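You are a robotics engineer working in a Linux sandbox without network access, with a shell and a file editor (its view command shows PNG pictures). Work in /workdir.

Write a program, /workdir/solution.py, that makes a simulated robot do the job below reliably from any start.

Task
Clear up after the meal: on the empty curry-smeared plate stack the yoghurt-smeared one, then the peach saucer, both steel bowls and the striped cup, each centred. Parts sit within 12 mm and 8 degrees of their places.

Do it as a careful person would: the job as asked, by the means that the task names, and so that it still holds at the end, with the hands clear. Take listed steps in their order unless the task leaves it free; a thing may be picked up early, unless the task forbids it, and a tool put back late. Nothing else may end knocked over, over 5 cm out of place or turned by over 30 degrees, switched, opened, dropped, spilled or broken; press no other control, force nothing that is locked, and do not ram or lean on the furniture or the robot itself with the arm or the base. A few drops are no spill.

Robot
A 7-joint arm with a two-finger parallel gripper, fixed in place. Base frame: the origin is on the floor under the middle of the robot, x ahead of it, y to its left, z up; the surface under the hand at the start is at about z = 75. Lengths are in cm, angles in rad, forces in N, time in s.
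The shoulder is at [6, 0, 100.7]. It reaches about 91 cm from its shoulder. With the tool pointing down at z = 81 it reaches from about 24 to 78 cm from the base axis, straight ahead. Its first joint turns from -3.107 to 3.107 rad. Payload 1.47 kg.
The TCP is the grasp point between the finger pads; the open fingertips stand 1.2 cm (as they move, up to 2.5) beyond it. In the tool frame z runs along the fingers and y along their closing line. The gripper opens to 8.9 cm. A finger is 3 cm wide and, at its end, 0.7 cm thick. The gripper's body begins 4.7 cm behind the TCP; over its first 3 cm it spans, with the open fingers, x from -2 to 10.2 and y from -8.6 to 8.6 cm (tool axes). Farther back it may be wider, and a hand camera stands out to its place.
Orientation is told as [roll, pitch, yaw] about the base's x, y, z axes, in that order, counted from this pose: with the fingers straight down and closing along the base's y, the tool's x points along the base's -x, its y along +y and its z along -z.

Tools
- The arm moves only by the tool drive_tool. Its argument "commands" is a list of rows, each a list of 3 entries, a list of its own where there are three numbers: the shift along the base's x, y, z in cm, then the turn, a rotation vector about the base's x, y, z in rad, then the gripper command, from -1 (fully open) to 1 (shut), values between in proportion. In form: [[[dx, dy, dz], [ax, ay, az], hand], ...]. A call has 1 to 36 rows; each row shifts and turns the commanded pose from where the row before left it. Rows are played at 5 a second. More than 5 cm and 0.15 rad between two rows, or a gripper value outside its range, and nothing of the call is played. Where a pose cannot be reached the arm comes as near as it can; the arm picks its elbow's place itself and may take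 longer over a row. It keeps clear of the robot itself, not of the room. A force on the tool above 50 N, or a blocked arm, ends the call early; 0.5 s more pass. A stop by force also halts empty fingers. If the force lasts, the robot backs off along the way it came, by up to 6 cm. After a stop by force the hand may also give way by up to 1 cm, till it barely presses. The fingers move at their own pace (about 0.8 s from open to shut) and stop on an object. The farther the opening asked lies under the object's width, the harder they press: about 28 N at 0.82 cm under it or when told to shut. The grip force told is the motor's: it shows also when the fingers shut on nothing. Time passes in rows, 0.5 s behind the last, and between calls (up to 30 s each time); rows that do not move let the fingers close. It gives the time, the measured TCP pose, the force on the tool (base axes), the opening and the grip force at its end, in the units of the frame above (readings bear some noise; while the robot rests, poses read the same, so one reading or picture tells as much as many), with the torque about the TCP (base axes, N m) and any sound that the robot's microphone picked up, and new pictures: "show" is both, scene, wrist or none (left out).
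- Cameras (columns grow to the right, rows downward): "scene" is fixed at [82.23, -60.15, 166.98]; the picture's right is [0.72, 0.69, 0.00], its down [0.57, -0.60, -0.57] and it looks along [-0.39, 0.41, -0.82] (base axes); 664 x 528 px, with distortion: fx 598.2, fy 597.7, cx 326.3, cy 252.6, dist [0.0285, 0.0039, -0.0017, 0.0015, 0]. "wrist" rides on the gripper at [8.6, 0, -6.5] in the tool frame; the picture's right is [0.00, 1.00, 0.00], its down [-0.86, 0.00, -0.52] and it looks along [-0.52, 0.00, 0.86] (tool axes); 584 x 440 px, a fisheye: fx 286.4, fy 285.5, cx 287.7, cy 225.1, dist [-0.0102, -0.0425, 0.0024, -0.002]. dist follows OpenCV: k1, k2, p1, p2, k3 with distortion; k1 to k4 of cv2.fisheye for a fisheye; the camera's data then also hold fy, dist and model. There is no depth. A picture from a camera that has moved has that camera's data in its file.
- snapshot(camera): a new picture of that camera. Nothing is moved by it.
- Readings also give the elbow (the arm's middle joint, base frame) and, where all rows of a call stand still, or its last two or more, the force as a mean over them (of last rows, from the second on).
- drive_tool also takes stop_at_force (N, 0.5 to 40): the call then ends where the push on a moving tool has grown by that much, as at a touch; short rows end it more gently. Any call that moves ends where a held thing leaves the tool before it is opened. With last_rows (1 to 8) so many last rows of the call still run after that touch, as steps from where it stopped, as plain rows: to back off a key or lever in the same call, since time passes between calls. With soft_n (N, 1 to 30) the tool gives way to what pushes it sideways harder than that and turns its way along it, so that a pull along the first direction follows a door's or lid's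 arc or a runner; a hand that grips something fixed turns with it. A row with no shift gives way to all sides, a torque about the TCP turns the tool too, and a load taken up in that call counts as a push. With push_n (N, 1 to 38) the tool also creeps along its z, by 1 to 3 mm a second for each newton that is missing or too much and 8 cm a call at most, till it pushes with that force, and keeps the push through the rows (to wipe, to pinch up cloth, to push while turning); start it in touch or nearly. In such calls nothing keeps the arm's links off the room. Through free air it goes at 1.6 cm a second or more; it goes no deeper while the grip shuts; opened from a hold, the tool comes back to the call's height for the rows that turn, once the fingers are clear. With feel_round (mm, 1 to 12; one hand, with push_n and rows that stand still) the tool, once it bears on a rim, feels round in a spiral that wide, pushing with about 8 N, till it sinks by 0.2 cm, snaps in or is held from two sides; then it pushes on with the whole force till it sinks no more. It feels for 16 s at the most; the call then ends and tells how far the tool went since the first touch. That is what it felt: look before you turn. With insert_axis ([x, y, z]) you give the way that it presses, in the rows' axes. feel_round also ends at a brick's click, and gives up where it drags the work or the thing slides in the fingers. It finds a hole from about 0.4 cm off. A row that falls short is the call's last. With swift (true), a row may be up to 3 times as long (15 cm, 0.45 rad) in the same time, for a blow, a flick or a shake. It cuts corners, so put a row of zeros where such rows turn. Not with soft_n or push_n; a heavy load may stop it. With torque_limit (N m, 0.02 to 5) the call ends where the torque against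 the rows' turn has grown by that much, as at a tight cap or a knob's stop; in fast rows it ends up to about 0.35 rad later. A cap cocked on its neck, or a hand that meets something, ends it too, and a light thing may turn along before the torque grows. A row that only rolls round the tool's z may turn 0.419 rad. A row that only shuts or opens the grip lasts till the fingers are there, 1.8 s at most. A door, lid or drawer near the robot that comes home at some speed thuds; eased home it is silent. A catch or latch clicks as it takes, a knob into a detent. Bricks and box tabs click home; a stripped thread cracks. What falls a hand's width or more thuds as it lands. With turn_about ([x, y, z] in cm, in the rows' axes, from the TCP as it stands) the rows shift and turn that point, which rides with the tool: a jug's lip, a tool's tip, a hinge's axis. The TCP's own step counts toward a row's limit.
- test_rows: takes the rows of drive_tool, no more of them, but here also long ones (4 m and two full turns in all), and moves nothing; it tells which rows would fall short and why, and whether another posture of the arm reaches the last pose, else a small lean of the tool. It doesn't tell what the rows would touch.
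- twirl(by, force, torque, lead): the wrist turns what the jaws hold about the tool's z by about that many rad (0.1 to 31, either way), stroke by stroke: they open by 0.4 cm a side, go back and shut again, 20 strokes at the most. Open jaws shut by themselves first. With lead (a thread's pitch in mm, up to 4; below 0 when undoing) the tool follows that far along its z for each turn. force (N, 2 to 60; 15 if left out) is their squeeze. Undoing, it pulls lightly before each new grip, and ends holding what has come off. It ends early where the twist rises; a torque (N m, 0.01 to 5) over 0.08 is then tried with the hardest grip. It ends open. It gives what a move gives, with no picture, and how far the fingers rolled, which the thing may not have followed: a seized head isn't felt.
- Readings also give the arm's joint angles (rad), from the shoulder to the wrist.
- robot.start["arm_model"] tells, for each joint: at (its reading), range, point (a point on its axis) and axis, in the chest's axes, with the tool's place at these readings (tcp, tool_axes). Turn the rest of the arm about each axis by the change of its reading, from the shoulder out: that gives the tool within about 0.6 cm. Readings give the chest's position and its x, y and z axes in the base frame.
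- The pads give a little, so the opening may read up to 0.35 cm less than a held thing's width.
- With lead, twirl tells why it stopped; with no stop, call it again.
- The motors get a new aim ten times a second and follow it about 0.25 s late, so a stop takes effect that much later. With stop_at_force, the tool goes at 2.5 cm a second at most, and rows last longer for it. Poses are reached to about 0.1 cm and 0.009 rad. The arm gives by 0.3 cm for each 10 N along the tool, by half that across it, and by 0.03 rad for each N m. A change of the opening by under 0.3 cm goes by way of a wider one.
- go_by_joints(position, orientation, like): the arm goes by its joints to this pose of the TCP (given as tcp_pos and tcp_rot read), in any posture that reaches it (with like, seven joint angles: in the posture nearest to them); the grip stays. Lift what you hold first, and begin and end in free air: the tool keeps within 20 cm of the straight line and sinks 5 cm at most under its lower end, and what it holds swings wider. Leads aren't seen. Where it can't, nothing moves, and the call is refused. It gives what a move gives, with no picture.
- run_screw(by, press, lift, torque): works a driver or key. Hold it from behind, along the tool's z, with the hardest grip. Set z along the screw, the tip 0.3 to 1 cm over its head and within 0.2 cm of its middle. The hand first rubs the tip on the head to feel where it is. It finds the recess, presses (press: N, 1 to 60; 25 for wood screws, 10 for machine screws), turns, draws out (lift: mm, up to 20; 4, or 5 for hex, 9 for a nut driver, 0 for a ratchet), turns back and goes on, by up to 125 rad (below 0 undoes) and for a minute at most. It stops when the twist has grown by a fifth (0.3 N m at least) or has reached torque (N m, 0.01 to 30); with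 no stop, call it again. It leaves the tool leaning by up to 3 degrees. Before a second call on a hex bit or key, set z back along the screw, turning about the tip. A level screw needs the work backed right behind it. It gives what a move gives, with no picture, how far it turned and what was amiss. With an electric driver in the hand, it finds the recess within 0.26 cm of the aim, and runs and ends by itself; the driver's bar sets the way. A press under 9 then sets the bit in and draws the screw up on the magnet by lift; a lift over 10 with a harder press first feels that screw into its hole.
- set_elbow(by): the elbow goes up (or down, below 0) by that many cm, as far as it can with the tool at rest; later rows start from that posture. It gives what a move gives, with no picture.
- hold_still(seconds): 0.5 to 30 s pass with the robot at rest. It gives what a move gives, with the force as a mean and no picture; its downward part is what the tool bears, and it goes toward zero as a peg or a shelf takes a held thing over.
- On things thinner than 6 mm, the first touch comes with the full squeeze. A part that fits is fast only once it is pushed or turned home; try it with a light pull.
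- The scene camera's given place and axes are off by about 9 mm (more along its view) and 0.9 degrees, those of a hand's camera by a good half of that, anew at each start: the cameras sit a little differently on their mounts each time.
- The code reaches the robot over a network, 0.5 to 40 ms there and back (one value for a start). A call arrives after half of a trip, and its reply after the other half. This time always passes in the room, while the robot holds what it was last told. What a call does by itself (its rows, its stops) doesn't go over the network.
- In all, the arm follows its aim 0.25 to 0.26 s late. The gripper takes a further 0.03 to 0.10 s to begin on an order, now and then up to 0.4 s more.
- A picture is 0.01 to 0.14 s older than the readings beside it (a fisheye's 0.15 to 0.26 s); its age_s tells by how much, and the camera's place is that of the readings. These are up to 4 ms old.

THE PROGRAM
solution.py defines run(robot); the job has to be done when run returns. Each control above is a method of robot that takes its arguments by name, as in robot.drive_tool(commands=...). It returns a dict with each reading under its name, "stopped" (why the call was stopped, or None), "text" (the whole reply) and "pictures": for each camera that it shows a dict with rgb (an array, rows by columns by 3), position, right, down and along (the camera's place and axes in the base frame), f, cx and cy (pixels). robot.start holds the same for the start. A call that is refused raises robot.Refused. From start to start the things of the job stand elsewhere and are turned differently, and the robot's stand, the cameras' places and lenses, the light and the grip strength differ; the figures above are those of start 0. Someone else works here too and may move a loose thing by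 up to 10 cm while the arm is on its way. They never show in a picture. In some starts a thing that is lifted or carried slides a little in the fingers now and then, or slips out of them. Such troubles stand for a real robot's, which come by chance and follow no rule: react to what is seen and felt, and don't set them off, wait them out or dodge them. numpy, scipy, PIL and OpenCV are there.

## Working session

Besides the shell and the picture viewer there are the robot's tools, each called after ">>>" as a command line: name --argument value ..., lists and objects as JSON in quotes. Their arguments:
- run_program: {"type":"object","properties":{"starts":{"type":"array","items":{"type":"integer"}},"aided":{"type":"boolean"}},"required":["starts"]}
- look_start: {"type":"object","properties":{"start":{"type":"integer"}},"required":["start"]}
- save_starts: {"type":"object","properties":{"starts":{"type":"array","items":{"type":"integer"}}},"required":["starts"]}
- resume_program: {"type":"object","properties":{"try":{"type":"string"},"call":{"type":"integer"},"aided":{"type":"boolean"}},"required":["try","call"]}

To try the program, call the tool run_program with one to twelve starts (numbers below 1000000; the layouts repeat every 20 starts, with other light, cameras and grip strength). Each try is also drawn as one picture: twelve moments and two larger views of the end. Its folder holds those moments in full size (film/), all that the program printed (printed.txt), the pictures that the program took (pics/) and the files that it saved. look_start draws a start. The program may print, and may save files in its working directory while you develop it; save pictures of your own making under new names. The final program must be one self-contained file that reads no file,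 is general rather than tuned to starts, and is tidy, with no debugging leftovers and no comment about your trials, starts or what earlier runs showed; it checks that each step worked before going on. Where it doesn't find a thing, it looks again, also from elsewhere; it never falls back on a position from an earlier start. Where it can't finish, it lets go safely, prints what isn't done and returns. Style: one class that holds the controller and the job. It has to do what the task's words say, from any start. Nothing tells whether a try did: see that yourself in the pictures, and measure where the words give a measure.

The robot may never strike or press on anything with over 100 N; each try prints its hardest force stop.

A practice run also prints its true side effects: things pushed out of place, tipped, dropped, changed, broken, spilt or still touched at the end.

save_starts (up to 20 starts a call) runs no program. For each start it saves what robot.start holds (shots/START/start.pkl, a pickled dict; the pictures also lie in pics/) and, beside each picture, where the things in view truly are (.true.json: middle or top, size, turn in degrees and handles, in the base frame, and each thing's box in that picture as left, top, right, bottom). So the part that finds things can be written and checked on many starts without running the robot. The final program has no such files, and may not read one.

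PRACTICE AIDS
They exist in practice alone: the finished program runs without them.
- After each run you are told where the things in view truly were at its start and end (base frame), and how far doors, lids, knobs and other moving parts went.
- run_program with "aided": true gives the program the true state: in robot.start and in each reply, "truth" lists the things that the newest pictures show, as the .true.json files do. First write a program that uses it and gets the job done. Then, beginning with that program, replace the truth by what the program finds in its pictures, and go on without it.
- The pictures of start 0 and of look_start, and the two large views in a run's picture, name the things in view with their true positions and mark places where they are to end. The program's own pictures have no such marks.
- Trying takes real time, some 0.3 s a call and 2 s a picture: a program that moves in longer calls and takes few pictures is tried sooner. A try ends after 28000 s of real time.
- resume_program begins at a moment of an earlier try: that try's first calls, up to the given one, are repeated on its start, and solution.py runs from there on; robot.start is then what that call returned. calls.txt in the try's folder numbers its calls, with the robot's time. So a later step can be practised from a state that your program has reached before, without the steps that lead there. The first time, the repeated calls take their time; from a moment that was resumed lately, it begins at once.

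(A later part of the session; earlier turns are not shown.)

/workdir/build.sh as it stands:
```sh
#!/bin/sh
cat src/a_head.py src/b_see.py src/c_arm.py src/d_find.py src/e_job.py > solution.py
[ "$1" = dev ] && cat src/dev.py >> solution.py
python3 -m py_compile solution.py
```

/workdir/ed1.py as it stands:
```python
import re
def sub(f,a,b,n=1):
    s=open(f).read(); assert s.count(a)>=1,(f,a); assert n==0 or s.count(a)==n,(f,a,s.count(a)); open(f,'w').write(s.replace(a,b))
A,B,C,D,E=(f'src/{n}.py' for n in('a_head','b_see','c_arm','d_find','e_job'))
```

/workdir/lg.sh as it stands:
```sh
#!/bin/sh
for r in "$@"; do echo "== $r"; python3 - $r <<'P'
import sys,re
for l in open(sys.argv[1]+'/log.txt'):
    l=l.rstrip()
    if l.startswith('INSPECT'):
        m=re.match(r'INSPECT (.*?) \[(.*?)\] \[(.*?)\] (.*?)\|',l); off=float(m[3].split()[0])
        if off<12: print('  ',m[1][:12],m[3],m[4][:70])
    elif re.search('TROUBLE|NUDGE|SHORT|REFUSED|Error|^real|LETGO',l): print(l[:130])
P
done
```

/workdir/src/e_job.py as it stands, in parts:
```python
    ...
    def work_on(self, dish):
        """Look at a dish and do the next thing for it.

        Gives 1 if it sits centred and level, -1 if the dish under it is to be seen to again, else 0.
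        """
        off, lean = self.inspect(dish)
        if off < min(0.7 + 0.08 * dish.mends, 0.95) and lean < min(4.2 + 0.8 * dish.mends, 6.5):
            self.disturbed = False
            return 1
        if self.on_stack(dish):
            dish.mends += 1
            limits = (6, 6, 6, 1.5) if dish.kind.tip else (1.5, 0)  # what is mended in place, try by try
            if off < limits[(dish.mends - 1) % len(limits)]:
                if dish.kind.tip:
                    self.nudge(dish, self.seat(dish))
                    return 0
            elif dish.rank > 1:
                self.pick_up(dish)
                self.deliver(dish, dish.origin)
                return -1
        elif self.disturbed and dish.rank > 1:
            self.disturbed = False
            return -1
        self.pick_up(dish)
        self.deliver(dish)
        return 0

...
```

>>> run_program --starts '[104,105,106,107,108,109]' --aided true

```text
start 104: the program ran to its end; ended at 540 s after 317 calls; force stops 0; side effects: none; picture: runs/020_start104/film.png
truly, at the start (base frame, cm): curry plate middle [29.6, 33.3, 76.4], turned -50.0 degrees; yoghurt plate middle [29.6, 14.5, 76.4], turned -15.0 degrees; peach saucer middle [42.7, 45.4, 76.1], turned -99.0 degrees; steel bowl middle [27.2, -27.3, 76.5], turned -93.0 degrees; steel bowl middle [64.3, -8.2, 76.5], turned -93.0 degrees; striped cup middle [28.6, -2.9, 78.4], turned -91.0 degrees; jug lid middle [48.2, 24.8, 97.0], turned 28.0 degrees; water jug middle [46.0, 23.6, 85.9], turned 28.0 degrees; holder cap middle [25.5, 46.6, 76.4], turned -49.0 degrees; toothpick holder middle [27.9, 48.9, 76.4], turned -46.0 degrees; jug lid middle [55.1, 8.0, 99.7], turned 2.0 degrees; pizza box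 inner wall middle [37.5, 58.1, 75.1], turned to -0.0 degrees (shut 90.0, open 0.0); water jug middle [52.9, 7.9, 86.9], turned 2.0 degrees; pizza box wall top middle [37.5, 61.0, 75.1], turned to -0.0 degrees (shut 90.0, open 0.0)
truly, at the end (base frame, cm): curry plate middle [29.7, 33.2, 76.4], turned -50.0 degrees; yoghurt plate middle [29.8, 33.1, 77.1], turned -14.0 degrees; peach saucer middle [29.7, 33.5, 77.3], turned -99.0 degrees; steel bowl middle [30.1, 33.6, 78.8], turned -55.0 degrees; steel bowl middle [30.1, 33.6, 78.2], turned 125.0 degrees; striped cup middle [30.6, 32.1, 81.1], turned -60.0 degrees; jug lid middle [48.2, 24.8, 97.0], turned 28.0 degrees; holder cap middle [25.5, 46.6, 76.4], turned -49.0 degrees; toothpick holder middle [27.9, 48.9, 76.4], turned -46.0 degrees; water jug middle [46.0, 23.6, 85.9], turned 28.0 degrees; pizza box inner wall middle [37.5, 58.1, 75.1], turned to -0.0 degrees (shut 90.0, open 0.0); pizza box wall top middle [37.5, 61.0, 75.1], turned to -0.0 degrees (shut 90.0, open 0.0); pizza box left front ear middle [25.7, 64.1, 75.1], turned to -0.0 degrees (shut 90.0, open 0.0); pizza box front wall middle [37.5, 64.0, 75.1], turned to -0.0 degrees (shut 90.0, open 0.0); jug lid middle [55.1, 8.0, 99.7], turned 2.0 degrees; water jug middle [52.9, 7.9, 86.9], turned 2.0 degrees
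truly, parts that move: pizza box inner wall turns from 90 (shut) to 0 (open) degrees: -0 at the start, -0 to -0 on the way, -0 at the end; pizza box wall top turns from 90 (shut) to 0 (open) degrees: -0 at the start, -0 to -0 on the way, -0 at the end; pizza box left front ear turns from 90 (shut) to 0 (open) degrees: -0 at the start, -0 to -0 on the way, -0 at the end; pizza box front wall turns from 90 (shut) to 0 (open) degrees: -0 at the start, -0 to -0 on the way, -0 at the end; pizza box right front ear turns from 90 (shut) to 0 (open) degrees: -0 at the start, -0 to -0 on the way, -0 at the end; pizza box left side turns from 90 (shut) to 0 (open) degrees: 0 at the start, 0 to 0 on the way, 0 at the end
first steel bowl: the first steel bowl has been moved
All dishes are stacked on the curry plate.

start 105: the program ran to its end; ended at 405 s after 243 calls; force stops 0; side effects: none; picture: runs/020_start105/film.png
truly, at the start (base frame, cm): curry plate middle [65.7, 2.6, 76.4], turned -95.0 degrees; yoghurt plate middle [52.4, -10.6, 76.4], turned -60.0 degrees; peach saucer middle [86.4, 0.4, 76.1], turned -139.0 degrees; steel bowl middle [21.7, -37.8, 76.5], turned -135.0 degrees; steel bowl middle [57.9, -48.3, 76.5], turned -132.0 degrees; striped cup middle [39.6, -21.8, 78.4], turned -125.0 degrees; jug lid middle [72.8, -16.6, 97.0], turned -17.0 degrees; jug lid middle [65.8, -33.3, 99.7], turned -43.0 degrees; water jug middle [70.4, -15.8, 85.9], turned -17.0 degrees; water jug middle [64.2, -31.8, 86.9], turned -43.0 degrees; paper scrap middle [37.3, -29.9, 75.1], its own corners [[39.9, -27.7, 75.0], [34.4, -28.1, 75.0], [34.8, -32.1, 75.0], [40.3, -31.7, 75.0]], 100% lying open
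truly, at the end (base frame, cm): curry plate middle [65.7, 2.5, 76.4], turned -95.0 degrees; yoghurt plate middle [65.7, 2.5, 77.1], turned -60.0 degrees; peach saucer middle [65.6, 2.9, 77.2], turned -130.0 degrees; steel bowl middle [65.7, 2.5, 78.8], turned -71.0 degrees; steel bowl middle [65.7, 2.5, 78.2], turned 109.0 degrees; striped cup middle [66.0, 1.5, 81.1], turned -92.0 degrees; jug lid middle [72.8, -16.6, 97.0], turned -17.0 degrees; water jug middle [70.4, -15.8, 85.9], turned -17.0 degrees; holder cap middle [72.1, 15.0, 76.4], turned -94.0 degrees; toothpick holder middle [75.5, 14.9, 76.4], turned -91.0 degrees; jug lid middle [65.8, -33.3, 99.7], turned -43.0 degrees; water jug middle [64.2, -31.8, 86.9], turned -43.0 degrees; pizza box inner wall middle [88.8, 14.6, 75.1], turned to -0.0 degrees (shut 90.0, open 0.0); pizza box wall top middle [90.9, 16.6, 75.1], turned to -0.0 degrees (shut 90.0, open 0.0); chicken scrap middle [95.3, -15.0, 76.5], turned -162.0 degrees; pizza box front wall middle [93.0, 18.8, 75.1], turned to -0.0 degrees (shut 90.0, open 0.0)
truly, parts that move: pizza box inner wall turns from 90 (shut) to 0 (open) degrees: -0 at the start, -0 to -0 on the way, -0 at the end; pizza box left front ear turns from 90 (shut) to 0 (open) degrees: -0 at the start, -0 to -0 on the way, -0 at the end; pizza box wall top turns from 90 (shut) to 0 (open) degrees: -0 at the start, -0 to -0 on the way, -0 at the end; pizza box front wall turns from 90 (shut) to 0 (open) degrees: -0 at the start, -0 to -0 on the way, -0 at the end; pizza box right front ear turns from 90 (shut) to 0 (open) degrees: -0 at the start, -0 to -0 on the way, -0 at the end; pizza box left side turns from 90 (shut) to 0 (open) degrees: 0 at the start, 0 to 0 on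 the way, 0 at the end
peach saucer: stopped in row 15: the held thing left the tool; the commanded pose is now the measured one
All dishes are stacked on the curry plate.

start 106: the program ran to its end; ended at 355 s after 208 calls; force stops 0; side effects: none; picture: runs/020_start106/film.png
truly, at the start (base frame, cm): curry plate middle [51.5, -4.5, 76.4], turned -95.0 degrees; yoghurt plate middle [38.3, -17.7, 76.4], turned -60.0 degrees; peach saucer middle [70.2, -6.7, 76.1], turned -128.0 degrees; steel bowl middle [8.6, -45.8, 76.5], turned -137.0 degrees; steel bowl middle [47.2, -60.2, 76.5], turned 29.0 degrees; striped cup middle [25.5, -28.9, 78.4], turned -125.0 degrees; jug lid middle [51.7, -40.4, 99.7], turned -43.0 degrees; jug lid middle [58.7, -23.7, 97.0], turned -17.0 degrees; water jug middle [50.1, -38.9, 86.9], turned -43.0 degrees; paper scrap middle [23.2, -37.0, 75.1], its own corners [[25.8, -34.8, 75.0], [20.3, -35.2, 75.0], [20.6, -39.2, 75.0], [26.1, -38.7, 75.0]], 100% lying open; water jug middle [56.3, -22.9, 85.9], turned -17.0 degrees; newspaper sheet middle [24.2, -46.9, 75.1], its own corners [[33.2, -37.7, 75.1], [16.8, -36.3, 75.2], [15.1, -56.2, 75.0], [31.5, -57.6, 75.3]], 100% lying open
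truly, at the end (base frame, cm): curry plate middle [51.6, -4.6, 76.4], turned -95.0 degrees; yoghurt plate middle [51.5, -4.6, 77.1], turned -58.0 degrees; peach saucer middle [51.8, -4.7, 77.2], turned -127.0 degrees; steel bowl middle [51.8, -4.8, 78.8], turned -92.0 degrees; steel bowl middle [51.8, -4.8, 78.2], turned -137.0 degrees; striped cup middle [51.8, -6.2, 81.1], turned -95.0 degrees; jug lid middle [58.7, -23.7, 97.0], turned -17.0 degrees; water jug middle [56.3, -22.9, 85.9], turned -17.0 degrees; holder cap middle [58.0, 7.9, 76.4], turned -94.0 degrees; toothpick holder middle [61.4, 7.8, 76.4], turned -91.0 degrees; jug lid middle [51.7, -40.4, 99.7], turned -43.0 degrees; water jug middle [50.1, -38.9, 86.9], turned -43.0 degrees; pizza box inner wall middle [74.7, 7.5, 75.1], turned to -0.0 degrees (shut 90.0, open 0.0); pizza box wall top middle [76.7, 9.6, 75.1], turned to -0.0 degrees (shut 90.0, open 0.0); chicken scrap middle [81.2, -22.1, 76.5], turned -162.0 degrees; pizza box left front ear middle [70.6, 20.1, 75.1], turned to -0.0 degrees (shut 90.0, open 0.0)
truly, parts that move: pizza box left front ear turns from 90 (shut) to 0 (open) degrees: -0 at the start, -0 to -0 on the way, -0 at the end; pizza box inner wall turns from 90 (shut) to 0 (open) degrees: -0 at the start, -0 to -0 on the way, -0 at the end; pizza box wall top turns from 90 (shut) to 0 (open) degrees: -0 at the start, -0 to -0 on the way, -0 at the end; pizza box front wall turns from 90 (shut) to 0 (open) degrees: -0 at the start, -0 to -0 on the way, -0 at the end; pizza box right front ear turns from 90 (shut) to 0 (open) degrees: -0 at the start, -0 to -0 on the way, -0 at the end; pizza box left side turns from 90 (shut) to 0 (open) degrees: 0 at the start, 0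 to 0 on the way, 0 at the end
All dishes are stacked on the curry plate.

start 107: the program ran to its end; ended at 421 s after 244 calls; force stops 0; side effects: none; picture: runs/020_start107/film.png
truly, at the start (base frame, cm): curry plate middle [29.6, 38.3, 76.4], turned -50.0 degrees; yoghurt plate middle [29.6, 19.5, 76.4], turned -15.0 degrees; peach saucer middle [44.0, 50.6, 76.1], turned -93.0 degrees; steel bowl middle [29.1, -24.4, 76.5], turned -97.0 degrees; steel bowl middle [54.6, -2.8, 76.5], turned -88.0 degrees; striped cup middle [28.4, 2.5, 78.4], turned -84.0 degrees; jug lid middle [48.2, 29.8, 97.0], turned 28.0 degrees; water jug middle [46.0, 28.6, 85.9], turned 28.0 degrees; holder cap middle [25.5, 51.6, 76.4], turned -49.0 degrees; toothpick holder middle [27.9, 53.9, 76.4], turned -46.0 degrees; jug lid middle [55.1, 13.0, 99.7], turned 2.0 degrees; pizza box inner wall middle [37.5, 63.1, 75.1], turned to -0.0 degrees (shut 90.0, open 0.0); pizza box wall top middle [37.5, 66.0, 75.1], turned to -0.0 degrees (shut 90.0, open 0.0); water jug middle [52.9, 12.9, 86.9], turned 2.0 degrees; pizza box left front ear middle [25.7, 69.1, 75.1], turned to -0.0 degrees (shut 90.0, open 0.0)
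truly, at the end (base frame, cm): curry plate middle [29.7, 38.2, 76.4], turned -50.0 degrees; yoghurt plate middle [29.8, 38.1, 77.1], turned -14.0 degrees; peach saucer middle [29.6, 38.5, 77.3], turned -106.0 degrees; steel bowl middle [29.8, 38.0, 79.0], turned -71.0 degrees; steel bowl middle [29.8, 38.0, 78.2], turned 169.0 degrees; striped cup middle [30.7, 37.0, 81.3], turned -39.0 degrees; jug lid middle [48.2, 29.8, 97.0], turned 28.0 degrees; water jug middle [46.0, 28.6, 85.9], turned 28.0 degrees; holder cap middle [25.5, 51.6, 76.4], turned -49.0 degrees; toothpick holder middle [27.9, 53.9, 76.4], turned -46.0 degrees; jug lid middle [55.1, 13.0, 99.7], turned 2.0 degrees; water jug middle [52.9, 12.9, 86.9], turned 2.0 degrees; pizza box inner wall middle [37.5, 63.1, 75.1], turned to -0.0 degrees (shut 90.0, open 0.0); pizza box wall top middle [37.5, 66.0, 75.1], turned to -0.0 degrees (shut 90.0, open 0.0); chicken scrap middle [63.0, 46.8, 76.5], turned -117.0 degrees; pizza box left front ear middle [25.7, 69.1, 75.1], turned to -0.0 degrees (shut 90.0, open 0.0)
truly, parts that move: pizza box inner wall turns from 90 (shut) to 0 (open) degrees: -0 at the start, -0 to -0 on the way, -0 at the end; pizza box wall top turns from 90 (shut) to 0 (open) degrees: -0 at the start, -0 to -0 on the way, -0 at the end; pizza box left front ear turns from 90 (shut) to 0 (open) degrees: -0 at the start, -0 to -0 on the way, -0 at the end; pizza box front wall turns from 90 (shut) to 0 (open) degrees: -0 at the start, -0 to -0 on the way, -0 at the end; pizza box right front ear turns from 90 (shut) to 0 (open) degrees: -0 at the start, -0 to -0 on the way, -0 at the end; pizza box left side turns from 90 (shut) to 0 (open) degrees: 0 at the start, 0 to 0 on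 the way, 0 at the end
yoghurt plate: the yoghurt plate has slid in the fingers
All dishes are stacked on the curry plate.

start 108: the program ran to its end; ended at 392 s after 231 calls; force stops 0; side effects: none; picture: runs/020_start108/film.png
truly, at the start (base frame, cm): curry plate middle [29.6, 33.3, 76.4], turned -50.0 degrees; yoghurt plate middle [29.6, 14.5, 76.4], turned -15.0 degrees; peach saucer middle [45.0, 46.4, 76.1], turned -79.0 degrees; steel bowl middle [28.9, -30.7, 76.5], turned -107.0 degrees; steel bowl middle [66.6, -8.3, 76.5], turned -103.0 degrees; striped cup middle [28.4, -2.4, 78.4], turned -80.0 degrees; jug lid middle [55.1, 8.0, 99.7], turned 2.0 degrees; jug lid middle [48.2, 24.8, 97.0], turned 28.0 degrees; water jug middle [52.9, 7.9, 86.9], turned 2.0 degrees; water jug middle [46.0, 23.6, 85.9], turned 28.0 degrees; paper scrap middle [32.5, -9.7, 75.1], its own corners [[32.8, -6.4, 75.0], [29.2, -10.5, 75.0], [32.3, -13.1, 75.0], [35.8, -8.9, 75.0]], 100% lying open; newspaper sheet middle [40.3, -16.1, 75.1], its own corners [[40.1, -3.2, 75.1], [27.6, -13.8, 75.2], [40.5, -29.0, 75.0], [53.0, -18.4, 75.3]], 100% lying open
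truly, at the end (base frame, cm): curry plate middle [29.7, 33.3, 76.4], turned -50.0 degrees; yoghurt plate middle [29.7, 33.2, 77.1], turned -14.0 degrees; peach saucer middle [29.5, 33.4, 77.2], turned -80.0 degrees; steel bowl middle [29.0, 33.1, 78.8], turned -60.0 degrees; steel bowl middle [29.0, 33.1, 78.2], turned 120.0 degrees; striped cup middle [29.2, 34.4, 81.1], turned 84.0 degrees; jug lid middle [48.2, 24.8, 97.0], turned 28.0 degrees; water jug middle [46.0, 23.6, 85.9], turned 28.0 degrees; holder cap middle [25.5, 46.6, 76.4], turned -49.0 degrees; toothpick holder middle [27.9, 48.9, 76.4], turned -46.0 degrees; jug lid middle [55.1, 8.0, 99.7], turned 2.0 degrees; water jug middle [52.9, 7.9, 86.9], turned 2.0 degrees; pizza box inner wall middle [37.5, 58.1, 75.1], turned to -0.0 degrees (shut 90.0, open 0.0); pizza box wall top middle [37.5, 61.0, 75.1], turned to -0.0 degrees (shut 90.0, open 0.0); chicken scrap middle [63.0, 41.8, 76.5], turned -117.0 degrees; pizza box left front ear middle [25.7, 64.1, 75.1], turned to -0.0 degrees (shut 90.0, open 0.0)
truly, parts that move: pizza box inner wall turns from 90 (shut) to 0 (open) degrees: -0 at the start, -0 to -0 on the way, -0 at the end; pizza box wall top turns from 90 (shut) to 0 (open) degrees: -0 at the start, -0 to -0 on the way, -0 at the end; pizza box left front ear turns from 90 (shut) to 0 (open) degrees: -0 at the start, -0 to -0 on the way, -0 at the end; pizza box front wall turns from 90 (shut) to 0 (open) degrees: -0 at the start, -0 to -0 on the way, -0 at the end; pizza box right front ear turns from 90 (shut) to 0 (open) degrees: -0 at the start, -0 to -0 on the way, -0 at the end; pizza box left side turns from 90 (shut) to 0 (open) degrees: 0 at the start, 0 to 0 on the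 way, 0 at the end; pizza box right side turns from 90 (shut) to 0 (open) degrees: 0 at the start, 0 to 0 on the way, 0 at the end
All dishes are stacked on the curry plate.

start 109: the program ran to its end; ended at 380 s after 225 calls; force stops 0; side effects: none; picture: runs/020_start109/film.png
truly, at the start (base frame, cm): curry plate middle [29.6, 38.3, 76.4], turned -50.0 degrees; yoghurt plate middle [29.6, 19.5, 76.4], turned -15.0 degrees; peach saucer middle [46.9, 51.1, 76.1], turned -90.0 degrees; steel bowl middle [27.5, -22.8, 76.5], turned -80.0 degrees; steel bowl middle [61.4, -2.7, 76.5], turned -92.0 degrees; striped cup middle [28.4, 2.6, 78.4], turned -80.0 degrees; jug lid middle [48.2, 29.8, 97.0], turned 28.0 degrees; water jug middle [46.0, 28.6, 85.9], turned 28.0 degrees; jug lid middle [55.1, 13.0, 99.7], turned 2.0 degrees; water jug middle [52.9, 12.9, 86.9], turned 2.0 degrees; chicken scrap middle [63.0, 46.8, 76.5], turned -117.0 degrees; chicken scrap middle [65.1, 44.1, 76.7], turned -70.0 degrees; chicken bone middle [64.5, 46.1, 76.6], turned -142.0 degrees; chicken scrap middle [67.2, 45.5, 76.5], turned -105.0 degrees; holder cap middle [25.5, 51.6, 76.4], turned -49.0 degrees; bread plate middle [67.5, 44.5, 76.4], turned -80.0 degrees
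truly, at the end (base frame, cm): curry plate middle [29.7, 38.2, 76.4], turned -50.0 degrees; yoghurt plate middle [29.7, 38.2, 77.0], turned -12.0 degrees; peach saucer middle [29.5, 38.6, 77.2], turned -104.0 degrees; steel bowl middle [30.1, 38.3, 78.8], turned -32.0 degrees; steel bowl middle [30.1, 38.3, 78.2], turned 103.0 degrees; striped cup middle [30.7, 37.7, 81.1], turned -34.0 degrees; jug lid middle [48.2, 29.8, 97.0], turned 28.0 degrees; water jug middle [46.0, 28.6, 85.9], turned 28.0 degrees; holder cap middle [25.5, 51.6, 76.4], turned -49.0 degrees; toothpick holder middle [27.9, 53.9, 76.4], turned -46.0 degrees; jug lid middle [55.1, 13.0, 99.7], turned 2.0 degrees; pizza box inner wall middle [37.5, 63.1, 75.1], turned to -0.0 degrees (shut 90.0, open 0.0); water jug middle [52.9, 12.9, 86.9], turned 2.0 degrees; pizza box wall top middle [37.5, 66.0, 75.1], turned to -0.0 degrees (shut 90.0, open 0.0); chicken scrap middle [63.0, 46.8, 76.5], turned -117.0 degrees; pizza box front wall middle [37.5, 69.0, 75.1], turned to -0.0 degrees (shut 90.0, open 0.0)
truly, parts that move: pizza box inner wall turns from 90 (shut) to 0 (open) degrees: -0 at the start, -0 to -0 on the way, -0 at the end; pizza box wall top turns from 90 (shut) to 0 (open) degrees: -0 at the start, -0 to -0 on the way, -0 at the end; pizza box left front ear turns from 90 (shut) to 0 (open) degrees: -0 at the start, -0 to -0 on the way, -0 at the end; pizza box front wall turns from 90 (shut) to 0 (open) degrees: -0 at the start, -0 to -0 on the way, -0 at the end; pizza box right front ear turns from 90 (shut) to 0 (open) degrees: -0 at the start, -0 to -0 on the way, -0 at the end; pizza box left side turns from 90 (shut) to 0 (open) degrees: 0 at the start, 0 to 0 on the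 way, 0 at the end
All dishes are stacked on the curry plate.
```

```bash
cd /workdir && cp -r src bak/src_020 && sh lg.sh runs/020_start10[4-9]
```

```text
== runs/020_start104
  LETGO [ 0.29 -0.25  1.39]
   yoghurt plat 0.15 0.9  err [-0.02  0.17  0.04] tilt 0.9/0 
  LETGO [ 0.1  -0.02  0.94]
   peach saucer 0.49 2.99 err [-0.15  0.14 -0.1 ] tilt 3.0/1 
TROUBLE first steel bowl: the first steel bowl has been moved
NUDGE first steel bowl [-2.75  4.76]
  LETGO [0.13 0.08 0.2 ]
   first steel  0.49 1.24 err [-0.03  0.07  0.03] tilt 1.2/1 
  LETGO [-0.12 -0.01  1.4 ]
   second steel 0.61 4.3  err [-0.1   0.01  0.16] tilt 4.3/1 
NUDGE second steel bowl [0.27 0.42]
   second steel 0.47 3.62 err [-0.09 -0.07 -0.08] tilt 3.6/1 
  LETGO [-0.1   0.1  -0.03]
   striped cup 0.84 4.42 err [ 0.01  0.16 -0.1 ] tilt 4.4/1 handle [80.59]/74.0 
  LETGO [0.05 0.06 0.38]
   striped cup 1.3  1.97 err [-0.02  0.18  0.09] tilt 2.0/1 handle [79.82]/76.0 
  LETGO [ -1.41 -35.09  -2.42]
   second steel 0.51 2.49 err [0.06 0.06 0.16] tilt 2.5/1 
  LETGO [-0.05  0.11 -0.22]
   striped cup 0.53 3.33 err [-0.11 -0.04 -0.  ] tilt 3.3/1 handle [-66.15]/-60.0 
TROUBLE All dishes are stacked on the curry plate.
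real 1503.9737753868103 MB 370
== runs/020_start105
  LETGO [ 0.22 -0.27  1.47]
   yoghurt plat 0.22 0.7  err [-0.14 -0.09  0.11] tilt 0.7/1 
TROUBLE peach saucer: stopped in row 15: the held thing left the tool; the commanded pose is now the measured one
   yoghurt plat 0.45 3.15 err [ 0.06 -0.42  0.14] tilt 3.2/2 
  LETGO [ 0.09 -0.28  0.49]
   peach saucer 0.37 0.71 err [-0.07 -0.09  0.13] tilt 0.7/1 
  LETGO [ 0.07 -0.07  0.02]
   first steel  0.4  1.62 err [-0.01 -0.14 -0.1 ] tilt 1.6/1 
  LETGO [0.05 0.08 1.46]
   second steel 0.57 6.41 err [-0.04 -0.08  0.24] tilt 6.4/7 
NUDGE second steel bowl [-0.03  0.13]
   second steel 0.38 5.5  err [ 0.04 -0.03  0.06] tilt 5.5/2 
NUDGE second steel bowl [-0.15 -0.16]
   second steel 0.77 2.28 err [-0.02 -0.19  0.15] tilt 2.3/1 
  LETGO [ 0.1   0.   -0.16]
   striped cup 0.55 0.84 err [-0.08 -0.26 -0.04] tilt 0.8/1 handle [-93.15]/-92.0 
TROUBLE All dishes are stacked on the curry plate.
real 791.2423741817474 MB 375
== runs/020_start106
  LETGO [ 0.11 -0.46  1.69]
   yoghurt plat 0.06 1.06 err [ 0.03  0.14 -0.06] tilt 1.1/1 
  LETGO [ 0.04 -0.32  0.83]
   peach saucer 0.26 0.21 err [0.08 0.03 0.05] tilt 0.2/1 
  LETGO [ 0.03 -0.01  0.14]
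   first steel  0.47 3.18 err [ 0.09  0.17 -0.07] tilt 3.2/1 
  LETGO [0.07 0.11 1.44]
   second steel 0.7  4.61 err [ 0.06  0.2  -0.15] tilt 4.6/1 
NUDGE second steel bowl [-0.1  -0.63]
   second steel 0.45 5.56 err [0.13 0.1  0.15] tilt 5.6/1 
NUDGE second steel bowl [0.04 0.08]
   second steel 0.37 4.4  err [0.03 0.15 0.18] tilt 4.4/1 
  LETGO [ 0.05 -0.06 -0.29]
   striped cup 0.51 0.63 err [-0.07 -0.06  0.02] tilt 0.6/1 handle [-93.19]/-95.0 
TROUBLE All dishes are stacked on the curry plate.
real 703.070131778717 MB 336
== runs/020_start107
TROUBLE yoghurt plate: the yoghurt plate has slid in the fingers
  LETGO [ -0.1  -19.21  -0.59]
  LETGO [ 0.3  -0.2   1.42]
   yoghurt plat 0.22 1.46 err [-0.02  0.15  0.1 ] tilt 1.5/1 
NUDGE peach saucer [2.6 1.5]
  LETGO [ 0.18 -0.15  0.61]
   peach saucer 0.37 2.85 err [-0.12  0.05 -0.07] tilt 2.8/2 
  LETGO [-0.03  0.01  0.2 ]
   first steel  0.48 1.02 err [-0.07  0.02  0.07] tilt 1.0/2 
  LETGO [-0.01  0.05  1.41]
   second steel  0.73 10.4  err [-0.11 -0.01  0.1 ] tilt 10.4/10 
NUDGE second steel bowl [0.26 0.09]
   second steel 0.61 4.65 err [-0.06 -0.1   0.06] tilt 4.6/2 
  LETGO [-0.   -0.03 -0.19]
   striped cup 0.48 3.58 err [-0.14 -0.13  0.  ] tilt 3.6/2 handle [-36.16]/-39.0 
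TROUBLE All dishes are stacked on the curry plate.
real 1109.543450832367 MB 371
== runs/020_start108
  LETGO [ 0.34 -0.24  1.25]
   yoghurt plat 0.06 0.71 err [-0.14  0.02 -0.06] tilt 0.7/1 
  LETGO [ 0.19 -0.19  0.8 ]
   peach saucer 0.3  0.84 err [-0.16 -0.16  0.17] tilt 0.8/1 
  LETGO [0.05 0.01 0.37]
   first steel  0.21 1.77 err [-0.13  0.01  0.06] tilt 1.8/1 
  LETGO [0.05 0.06 1.38]
   second steel  0.58 10.71 err [-0.07 -0.1   0.14] tilt 10.7/12 
NUDGE second steel bowl [0.11 0.01]
   second steel 0.75 1.78 err [-0.33 -0.13  0.34] tilt 1.8/1 
  LETGO [ 0.04 -0.03 -0.41]
   striped cup 0.88 2.33 err [-0.13  0.03 -0.02] tilt 2.3/1 handle [86.81]/80.0 
  LETGO [-0.07  0.07 -0.33]
   striped cup 0.71 1.16 err [-0.26  0.05  0.17] tilt 1.2/1 handle [86.85]/84.0 
TROUBLE All dishes are stacked on the curry plate.
real 771.2716238498688 MB 358
== runs/020_start109
  LETGO [ 0.35 -0.09  1.55]
   yoghurt plat 0.25 1.14 err [ 0.23 -0.05  0.13] tilt 1.1/1 
  LETGO [ 0.03 -0.14  0.43]
   peach saucer 0.56 2.04 err [0.09 0.04 0.08] tilt 2.0/1 
  LETGO [-0.1  -0.09  0.23]
   first steel  0.38 0.42 err [ 0.06  0.06 -0.05] tilt 0.4/1 
  LETGO [-0.05 -0.02  1.41]
   second steel 0.78 2.22 err [ 0.07  0.04 -0.01] tilt 2.2/1 
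NUDGE second steel bowl [0.09 0.66]
   second steel 0.64 3.7  err [0.07 0.07 0.03] tilt 3.7/1 
  LETGO [ 0.09 -0.21 -0.13]
   striped cup 0.72 4.32 err [ 0.08 -0.25  0.1 ] tilt 4.3/1 handle [-33.21]/-35.0 
  LETGO [-0.03 -0.01  0.09]
   striped cup 0.62 1.32 err [ 0.15 -0.01 -0.03] tilt 1.3/1 handle [-33.33]/-34.0 
TROUBLE All dishes are stacked on the curry plate.
real 740.2384049892426 MB 343
```

```bash
cd /workdir && cat > e14.py <<'P'
from ed1 import *
sub(E,'''        if off < min(0.7 + 0.08 * dish.mends, 0.95) and lean < min(4.2 + 0.8 * dish.mends, 6.5):
''','''        slack = min(3, dish.mends + 2 * (dish is self.dishes[-1]))  # nothing is built on the top dish
        if off < 0.7 + 0.08 * slack and lean < 4.2 + 0.75 * slack:
''')
P
python3 e14.py && sh build.sh dev
```

```text
(no output)
```

>>> run_program --starts '[110,111,112,113,114,115]' --aided true

```text
start 110: the program ran to its end; ended at 394 s after 231 calls; force stops 0; side effects: none; picture: runs/021_start110/film.png
truly, at the start (base frame, cm): curry plate middle [29.6, 38.3, 76.4], turned -50.0 degrees; yoghurt plate middle [29.6, 19.5, 76.4], turned -15.0 degrees; peach saucer middle [45.7, 50.8, 76.1], turned -92.0 degrees; steel bowl middle [28.4, -21.9, 76.5], turned -91.0 degrees; steel bowl middle [57.4, -2.8, 76.5], turned -88.0 degrees; striped cup middle [28.4, 2.6, 78.4], turned -80.0 degrees; jug lid middle [48.2, 29.8, 97.0], turned 28.0 degrees; jug lid middle [55.1, 13.0, 99.7], turned 2.0 degrees; water jug middle [46.0, 28.6, 85.9], turned 28.0 degrees; water jug middle [52.9, 12.9, 86.9], turned 2.0 degrees; paper scrap middle [32.5, -4.7, 75.1], its own corners [[32.8, -1.4, 75.0], [29.2, -5.5, 75.0], [32.3, -8.1, 75.0], [35.8, -3.9, 75.0]],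 100% lying open; food tub middle [74.9, 25.5, 78.8], turned -52.0 degrees; chicken piece middle [75.6, 23.4, 77.6], turned -28.0 degrees; newspaper sheet middle [40.3, -11.1, 75.1], its own corners [[40.1, 1.8, 75.1], [27.6, -8.8, 75.2], [40.5, -24.0, 75.0], [53.0, -13.4, 75.3]], 100% lying open; underplate middle [75.2, 25.9, 76.4], turned -70.0 degrees; holder cap middle [25.5, 51.6, 76.4], turned -49.0 degrees
truly, at the end (base frame, cm): curry plate middle [29.8, 38.2, 76.4], turned -50.0 degrees; yoghurt plate middle [29.8, 38.1, 77.1], turned -13.0 degrees; peach saucer middle [29.6, 38.4, 77.2], turned -136.0 degrees; steel bowl middle [30.1, 38.1, 78.8], turned -65.0 degrees; steel bowl middle [30.1, 38.1, 78.2], turned 137.0 degrees; striped cup middle [31.1, 37.3, 81.1], turned -34.0 degrees; jug lid middle [48.2, 29.8, 97.0], turned 28.0 degrees; water jug middle [46.0, 28.6, 85.9], turned 28.0 degrees; holder cap middle [25.5, 51.6, 76.4], turned -49.0 degrees; toothpick holder middle [27.9, 53.9, 76.4], turned -46.0 degrees; jug lid middle [55.1, 13.0, 99.7], turned 2.0 degrees; water jug middle [52.9, 12.9, 86.9], turned 2.0 degrees; pizza box inner wall middle [37.5, 63.1, 75.1], turned to -0.0 degrees (shut 90.0, open 0.0); pizza box wall top middle [37.5, 66.0, 75.1], turned to -0.0 degrees (shut 90.0, open 0.0); pizza box left front ear middle [25.7, 69.1, 75.1], turned to -0.0 degrees (shut 90.0, open 0.0); pizza box front wall middle [37.5, 69.0, 75.1], turned to -0.0 degrees (shut 90.0, open 0.0)
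truly, parts that move: pizza box inner wall turns from 90 (shut) to 0 (open) degrees: -0 at the start, -0 to -0 on the way, -0 at the end; pizza box wall top turns from 90 (shut) to 0 (open) degrees: -0 at the start, -0 to -0 on the way, -0 at the end; pizza box left front ear turns from 90 (shut) to 0 (open) degrees: -0 at the start, -0 to -0 on the way, -0 at the end; pizza box front wall turns from 90 (shut) to 0 (open) degrees: -0 at the start, -0 to -0 on the way, -0 at the end; pizza box right front ear turns from 90 (shut) to 0 (open) degrees: -0 at the start, -0 to -0 on the way, -0 at the end
yoghurt plate: the yoghurt plate has slid in the fingers
All dishes are stacked on the curry plate.

start 111: the program ran to its end; ended at 358 s after 210 calls; force stops 0; side effects: none; picture: runs/021_start111/film.png
truly, at the start (base frame, cm): curry plate middle [58.6, 2.6, 76.4], turned -95.0 degrees; yoghurt plate middle [45.4, -10.6, 76.4], turned -60.0 degrees; peach saucer middle [79.6, 0.5, 76.1], turned -126.0 degrees; steel bowl middle [14.6, -39.9, 76.5], turned -134.0 degrees; steel bowl middle [49.6, -48.7, 76.5], turned -135.0 degrees; striped cup middle [32.5, -21.8, 78.4], turned -125.0 degrees; jug lid middle [65.8, -16.6, 97.0], turned -17.0 degrees; jug lid middle [58.8, -33.3, 99.7], turned -43.0 degrees; water jug middle [63.4, -15.8, 85.9], turned -17.0 degrees; water jug middle [57.1, -31.8, 86.9], turned -43.0 degrees; paper scrap middle [30.3, -29.9, 75.1], its own corners [[32.8, -27.7, 75.0], [27.4, -28.1, 75.0], [27.7, -32.1, 75.0], [33.2, -31.7, 75.0]], 100% lying open; newspaper sheet middle [31.3, -39.9, 75.1], its own corners [[40.3, -30.6, 75.1], [23.9, -29.2, 75.2], [22.2, -49.1, 75.0], [38.6, -50.5, 75.3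]], 100% lying open
truly, at the end (base frame, cm): curry plate middle [58.7, 2.4, 76.4], turned -95.0 degrees; yoghurt plate middle [58.7, 2.3, 77.1], turned -59.0 degrees; peach saucer middle [58.5, 2.9, 77.3], turned -126.0 degrees; steel bowl middle [58.8, 2.1, 78.8], turned -82.0 degrees; steel bowl middle [58.8, 2.1, 78.2], turned 76.0 degrees; striped cup middle [59.0, 0.9, 81.1], turned -80.0 degrees; jug lid middle [65.8, -16.6, 97.0], turned -17.0 degrees; holder cap middle [65.1, 15.0, 76.4], turned -94.0 degrees; water jug middle [63.4, -15.8, 85.9], turned -17.0 degrees; toothpick holder middle [68.4, 14.9, 76.4], turned -91.0 degrees; pizza box inner wall middle [81.7, 14.6, 75.1], turned to -0.0 degrees (shut 90.0, open 0.0); pizza box wall top middle [83.8, 16.6, 75.1], turned to -0.0 degrees (shut 90.0, open 0.0); pizza box left front ear middle [77.6, 27.2, 75.1], turned to -0.0 degrees (shut 90.0, open 0.0); pizza box front wall middle [85.9, 18.8, 75.1], turned to -0.0 degrees (shut 90.0, open 0.0); jug lid middle [58.8, -33.3, 99.7], turned -43.0 degrees; water jug middle [57.1, -31.8, 86.9], turned -43.0 degrees
truly, parts that move: pizza box inner wall turns from 90 (shut) to 0 (open) degrees: -0 at the start, -0 to -0 on the way, -0 at the end; pizza box left front ear turns from 90 (shut) to 0 (open) degrees: -0 at the start, -0 to -0 on the way, -0 at the end; pizza box wall top turns from 90 (shut) to 0 (open) degrees: -0 at the start, -0 to -0 on the way, -0 at the end; pizza box front wall turns from 90 (shut) to 0 (open) degrees: -0 at the start, -0 to -0 on the way, -0 at the end; pizza box right front ear turns from 90 (shut) to 0 (open) degrees: -0 at the start, -0 to -0 on the way, -0 at the end; pizza box left side turns from 90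 (shut) to 0 (open) degrees: 0 at the start, 0 to 0 on the way, 0 at the end
All dishes are stacked on the curry plate.

start 112: the program ran to its end; ended at 365 s after 210 calls; force stops 0; side effects: none; picture: runs/021_start112/film.png
truly, at the start (base frame, cm): curry plate middle [55.1, -0.9, 76.4], turned -95.0 degrees; yoghurt plate middle [41.8, -14.2, 76.4], turned -60.0 degrees; peach saucer middle [76.4, -4.2, 76.1], turned -140.0 degrees; steel bowl middle [9.8, -44.0, 76.5], turned -143.0 degrees; steel bowl middle [48.2, -53.6, 76.5], turned -26.0 degrees; striped cup middle [28.1, -24.5, 78.4], turned -127.0 degrees; jug lid middle [62.2, -20.1, 97.0], turned -17.0 degrees; jug lid middle [55.2, -36.8, 99.7], turned -43.0 degrees; water jug middle [59.8, -19.4, 85.9], turned -17.0 degrees; water jug middle [53.6, -35.3, 86.9], turned -43.0 degrees; paper scrap middle [26.7, -33.4, 75.1], its own corners [[29.3, -31.2, 75.0], [23.8, -31.7, 75.0], [24.2, -35.7, 75.0], [29.6, -35.2, 75.0]], 100% lying open; newspaper sheet middle [27.7, -43.4, 75.1], its own corners [[36.8, -34.1, 75.1], [20.4, -32.8, 75.2], [18.7, -52.7, 75.0], [35.1, -54.1, 75.3]], 100% lying open; holder cap middle [61.5, 11.4, 76.4], turned -94.0 degrees
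truly, at the end (base frame, cm): curry plate middle [55.1, -1.0, 76.4], turned -95.0 degrees; yoghurt plate middle [55.1, -1.0, 76.9], turned -73.0 degrees; peach saucer middle [55.3, -0.7, 77.1], turned -139.0 degrees; steel bowl middle [55.2, -0.6, 78.7], turned -76.0 degrees; steel bowl middle [55.2, -0.6, 78.0], turned 152.0 degrees; striped cup middle [54.9, -2.0, 81.0], turned -111.0 degrees; jug lid middle [62.2, -20.1, 97.0], turned -17.0 degrees; water jug middle [59.8, -19.4, 85.9], turned -17.0 degrees; holder cap middle [61.5, 11.4, 76.4], turned -94.0 degrees; toothpick holder middle [64.9, 11.4, 76.4], turned -91.0 degrees; jug lid middle [55.2, -36.8, 99.7], turned -43.0 degrees; pizza box inner wall middle [78.2, 11.0, 75.1], turned to -0.0 degrees (shut 90.0, open 0.0); water jug middle [53.6, -35.3, 86.9], turned -43.0 degrees; pizza box wall top middle [80.3, 13.1, 75.1], turned to -0.0 degrees (shut 90.0, open 0.0); chicken scrap middle [84.7, -18.5, 76.5], turned -162.0 degrees; pizza box front wall middle [82.4, 15.2, 75.1], turned to -0.0 degrees (shut 90.0, open 0.0)
truly, parts that move: pizza box inner wall turns from 90 (shut) to 0 (open) degrees: -0 at the start, -0 to -0 on the way, -0 at the end; pizza box left front ear turns from 90 (shut) to 0 (open) degrees: -0 at the start, -0 to -0 on the way, -0 at the end; pizza box wall top turns from 90 (shut) to 0 (open) degrees: -0 at the start, -0 to -0 on the way, -0 at the end; pizza box front wall turns from 90 (shut) to 0 (open) degrees: -0 at the start, -0 to -0 on the way, -0 at the end; pizza box right front ear turns from 90 (shut) to 0 (open) degrees: -0 at the start, -0 to -0 on the way, -0 at the end; pizza box left side turns from 90 (shut) to 0 (open) degrees: 0 at the start, 0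 to 0 on the way, 0 at the end
All dishes are stacked on the curry plate.

start 113: the program ran to its end; ended at 369 s after 210 calls; force stops 0; side effects: none; picture: runs/021_start113/film.png
truly, at the start (base frame, cm): curry plate middle [58.6, -4.4, 76.4], turned -95.0 degrees; yoghurt plate middle [45.4, -17.7, 76.4], turned -60.0 degrees; peach saucer middle [76.7, -7.2, 76.1], turned -135.0 degrees; steel bowl middle [14.4, -48.0, 76.5], turned -131.0 degrees; steel bowl middle [47.8, -54.7, 76.5], turned 43.0 degrees; striped cup middle [32.5, -28.9, 78.4], turned -125.0 degrees; holder cap middle [65.1, 7.9, 76.4], turned -94.0 degrees; jug lid middle [65.8, -23.7, 97.0], turned -17.0 degrees
truly, at the end (base frame, cm): curry plate middle [58.7, -4.5, 76.4], turned -96.0 degrees; yoghurt plate middle [58.7, -4.5, 76.9], turned -73.0 degrees; peach saucer middle [58.8, -4.1, 77.1], turned -136.0 degrees; steel bowl middle [58.7, -4.3, 78.6], turned -90.0 degrees; steel bowl middle [58.7, -4.3, 78.0], turned -90.0 degrees; striped cup middle [59.2, -5.6, 80.9], turned -79.0 degrees; jug lid middle [65.8, -23.7, 97.0], turned -17.0 degrees; water jug middle [63.4, -22.9, 85.9], turned -17.0 degrees; holder cap middle [65.1, 7.9, 76.4], turned -94.0 degrees; toothpick holder middle [68.4, 7.8, 76.4], turned -91.0 degrees; jug lid middle [58.8, -40.4, 99.7], turned -43.0 degrees; pizza box inner wall middle [81.7, 7.5, 75.1], turned to -0.0 degrees (shut 90.0, open 0.0); water jug middle [57.1, -38.8, 86.9], turned -43.0 degrees; pizza box wall top middle [83.8, 9.6, 75.1], turned to -0.0 degrees (shut 90.0, open 0.0); chicken scrap middle [88.3, -22.0, 76.5], turned -162.0 degrees; pizza box front wall middle [85.9, 11.7, 75.1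], turned to -0.0 degrees (shut 90.0, open 0.0)
truly, parts that move: pizza box inner wall turns from 90 (shut) to 0 (open) degrees: -0 at the start, -0 to -0 on the way, -0 at the end; pizza box left front ear turns from 90 (shut) to 0 (open) degrees: -0 at the start, -0 to -0 on the way, -0 at the end; pizza box wall top turns from 90 (shut) to 0 (open) degrees: -0 at the start, -0 to -0 on the way, -0 at the end; pizza box front wall turns from 90 (shut) to 0 (open) degrees: -0 at the start, -0 to -0 on the way, -0 at the end; pizza box right front ear turns from 90 (shut) to 0 (open) degrees: -0 at the start, -0 to -0 on the way, -0 at the end; pizza box left side turns from 90 (shut) to 0 (open) degrees: 0 at the start, 0 to 0 on the way, 0 at the end
All dishes are stacked on the curry plate.

start 114: the program ran to its end; ended at 404 s after 240 calls; force stops 0; side effects: none; picture: runs/021_start114/film.png
truly, at the start (base frame, cm): curry plate middle [29.6, 33.3, 76.4], turned -50.0 degrees; yoghurt plate middle [29.6, 14.5, 76.4], turned -15.0 degrees; peach saucer middle [44.0, 45.7, 76.1], turned -83.0 degrees; steel bowl middle [28.4, -30.0, 76.5], turned -78.0 degrees; steel bowl middle [59.1, -8.1, 76.5], turned -98.0 degrees; striped cup middle [28.4, -2.4, 78.4], turned -80.0 degrees; holder cap middle [25.5, 46.6, 76.4], turned -49.0 degrees; jug lid middle [48.2, 24.8, 97.0], turned 28.0 degrees; toothpick holder middle [27.9, 48.9, 76.4], turned -46.0 degrees; water jug middle [46.0, 23.6, 85.9], turned 28.0 degrees; pizza box left front ear middle [25.7, 64.1, 75.1], turned to -0.0 degrees (shut 90.0, open 0.0); pizza box inner wall middle [37.5, 58.1, 75.1], turned to -0.0 degrees (shut 90.0, open 0.0); pizza box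 wall top middle [37.5, 61.0, 75.1], turned to -0.0 degrees (shut 90.0, open 0.0)
truly, at the end (base frame, cm): curry plate middle [29.7, 33.2, 76.4], turned -50.0 degrees; yoghurt plate middle [29.8, 33.1, 77.1], turned -15.0 degrees; peach saucer middle [29.4, 33.6, 77.2], turned -82.0 degrees; steel bowl middle [30.1, 33.0, 78.2], turned 70.0 degrees; steel bowl middle [30.1, 33.0, 78.8], turned 93.0 degrees; striped cup middle [30.4, 33.5, 81.1], turned 55.0 degrees; jug lid middle [48.2, 24.8, 97.0], turned 28.0 degrees; water jug middle [46.0, 23.6, 85.9], turned 28.0 degrees; holder cap middle [25.5, 46.6, 76.4], turned -49.0 degrees; toothpick holder middle [27.9, 48.9, 76.4], turned -46.0 degrees; jug lid middle [55.1, 8.0, 99.7], turned 2.0 degrees; water jug middle [52.9, 7.9, 86.9], turned 2.0 degrees; pizza box inner wall middle [37.5, 58.1, 75.1], turned to -0.0 degrees (shut 90.0, open 0.0); pizza box wall top middle [37.5, 61.0, 75.1], turned to -0.0 degrees (shut 90.0, open 0.0); pizza box left front ear middle [25.7, 64.1, 75.1], turned to -0.0 degrees (shut 90.0, open 0.0); pizza box front wall middle [37.5, 64.0, 75.1], turned to -0.0 degrees (shut 90.0, open 0.0)
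truly, parts that move: pizza box left front ear turns from 90 (shut) to 0 (open) degrees: -0 at the start, -0 to -0 on the way, -0 at the end; pizza box inner wall turns from 90 (shut) to 0 (open) degrees: -0 at the start, -0 to -0 on the way, -0 at the end; pizza box wall top turns from 90 (shut) to 0 (open) degrees: -0 at the start, -0 to -0 on the way, -0 at the end; pizza box front wall turns from 90 (shut) to 0 (open) degrees: -0 at the start, -0 to -0 on the way, -0 at the end; pizza box right front ear turns from 90 (shut) to 0 (open) degrees: -0 at the start, -0 to -0 on the way, -0 at the end; pizza box left side turns from 90 (shut) to 0 (open) degrees: 0 at the start, 0 to 0 on the way, 0 at the end; pizza box right side turns from 90 (shut) to 0 (open) degrees: 0 at the start, 0 to 0 on the way, 0 at the end
All dishes are stacked on the curry plate.

start 115: the program ran to its end; ended at 415 s after 242 calls; force stops 0; side effects: none; picture: runs/021_start115/film.png
truly, at the start (base frame, cm): curry plate middle [48.0, -0.9, 76.4], turned -95.0 degrees; yoghurt plate middle [34.8, -14.2, 76.4], turned -60.0 degrees; peach saucer middle [67.8, -2.5, 76.1], turned -129.0 degrees; steel bowl middle [3.0, -44.1, 76.5], turned -132.0 degrees; steel bowl middle [37.2, -47.5, 76.5], turned -132.0 degrees; striped cup middle [22.2, -25.1, 78.4], turned -132.0 degrees; jug lid middle [55.2, -20.1, 97.0], turned -17.0 degrees; holder cap middle [54.5, 11.4, 76.4], turned -94.0 degrees; toothpick holder middle [57.8, 11.4, 76.4], turned -91.0 degrees; water jug middle [52.7, -19.4, 85.9], turned -17.0 degrees; pizza box inner wall middle [71.1, 11.0, 75.1], turned to -0.0 degrees (shut 90.0, open 0.0); pizza box left front ear middle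 [67.0, 23.6, 75.1], turned to -0.0 degrees (shut 90.0, open 0.0); jug lid middle [48.2, -36.8, 99.7], turned -43.0 degrees; pizza box wall top middle [73.2, 13.1, 75.1], turned to -0.0 degrees (shut 90.0, open 0.0); water jug middle [46.5, -35.3, 86.9], turned -43.0 degrees; pizza box front wall middle [75.3, 15.2, 75.1], turned to -0.0 degrees (shut 90.0, open 0.0)
truly, at the end (base frame, cm): curry plate middle [48.0, -1.2, 76.4], turned -94.0 degrees; yoghurt plate middle [48.0, -1.3, 77.1], turned -60.0 degrees; peach saucer middle [48.4, -1.0, 77.3], turned -126.0 degrees; steel bowl middle [48.3, -1.0, 78.9], turned -85.0 degrees; steel bowl middle [48.3, -1.0, 78.2], turned 77.0 degrees; striped cup middle [47.9, -2.1, 81.2], turned -87.0 degrees; jug lid middle [55.2, -20.1, 97.0], turned -17.0 degrees; water jug middle [52.7, -19.4, 85.9], turned -17.0 degrees; holder cap middle [54.5, 11.4, 76.4], turned -94.0 degrees; toothpick holder middle [57.8, 11.4, 76.4], turned -91.0 degrees; pizza box inner wall middle [71.1, 11.0, 75.1], turned to -0.0 degrees (shut 90.0, open 0.0); pizza box wall top middle [73.2, 13.1, 75.1], turned to -0.0 degrees (shut 90.0, open 0.0); jug lid middle [48.2, -36.8, 99.7], turned -43.0 degrees; pizza box left front ear middle [67.0, 23.6, 75.1], turned to -0.0 degrees (shut 90.0, open 0.0); pizza box front wall middle [75.3, 15.2, 75.1], turned to -0.0 degrees (shut 90.0, open 0.0); water jug middle [46.5, -35.3, 86.9], turned -43.0 degrees
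truly, parts that move: pizza box inner wall turns from 90 (shut) to 0 (open) degrees: -0 at the start, -0 to -0 on the way, -0 at the end; pizza box left front ear turns from 90 (shut) to 0 (open) degrees: -0 at the start, -0 to -0 on the way, -0 at the end; pizza box wall top turns from 90 (shut) to 0 (open) degrees: -0 at the start, -0 to -0 on the way, -0 at the end; pizza box front wall turns from 90 (shut) to 0 (open) degrees: -0 at the start, -0 to -0 on the way, -0 at the end; pizza box right front ear turns from 90 (shut) to 0 (open) degrees: -0 at the start, -0 to -0 on the way, -0 at the end; pizza box left side turns from 90 (shut) to 0 (open) degrees: 0 at the start, 0 to 0 on the way, 0 at the end; pizza box right side turns from 90 (shut) to 0 (open) degrees: 0 at the start, 0 to 0 on the way, 0 at the end
All dishes are stacked on the curry plate.
```

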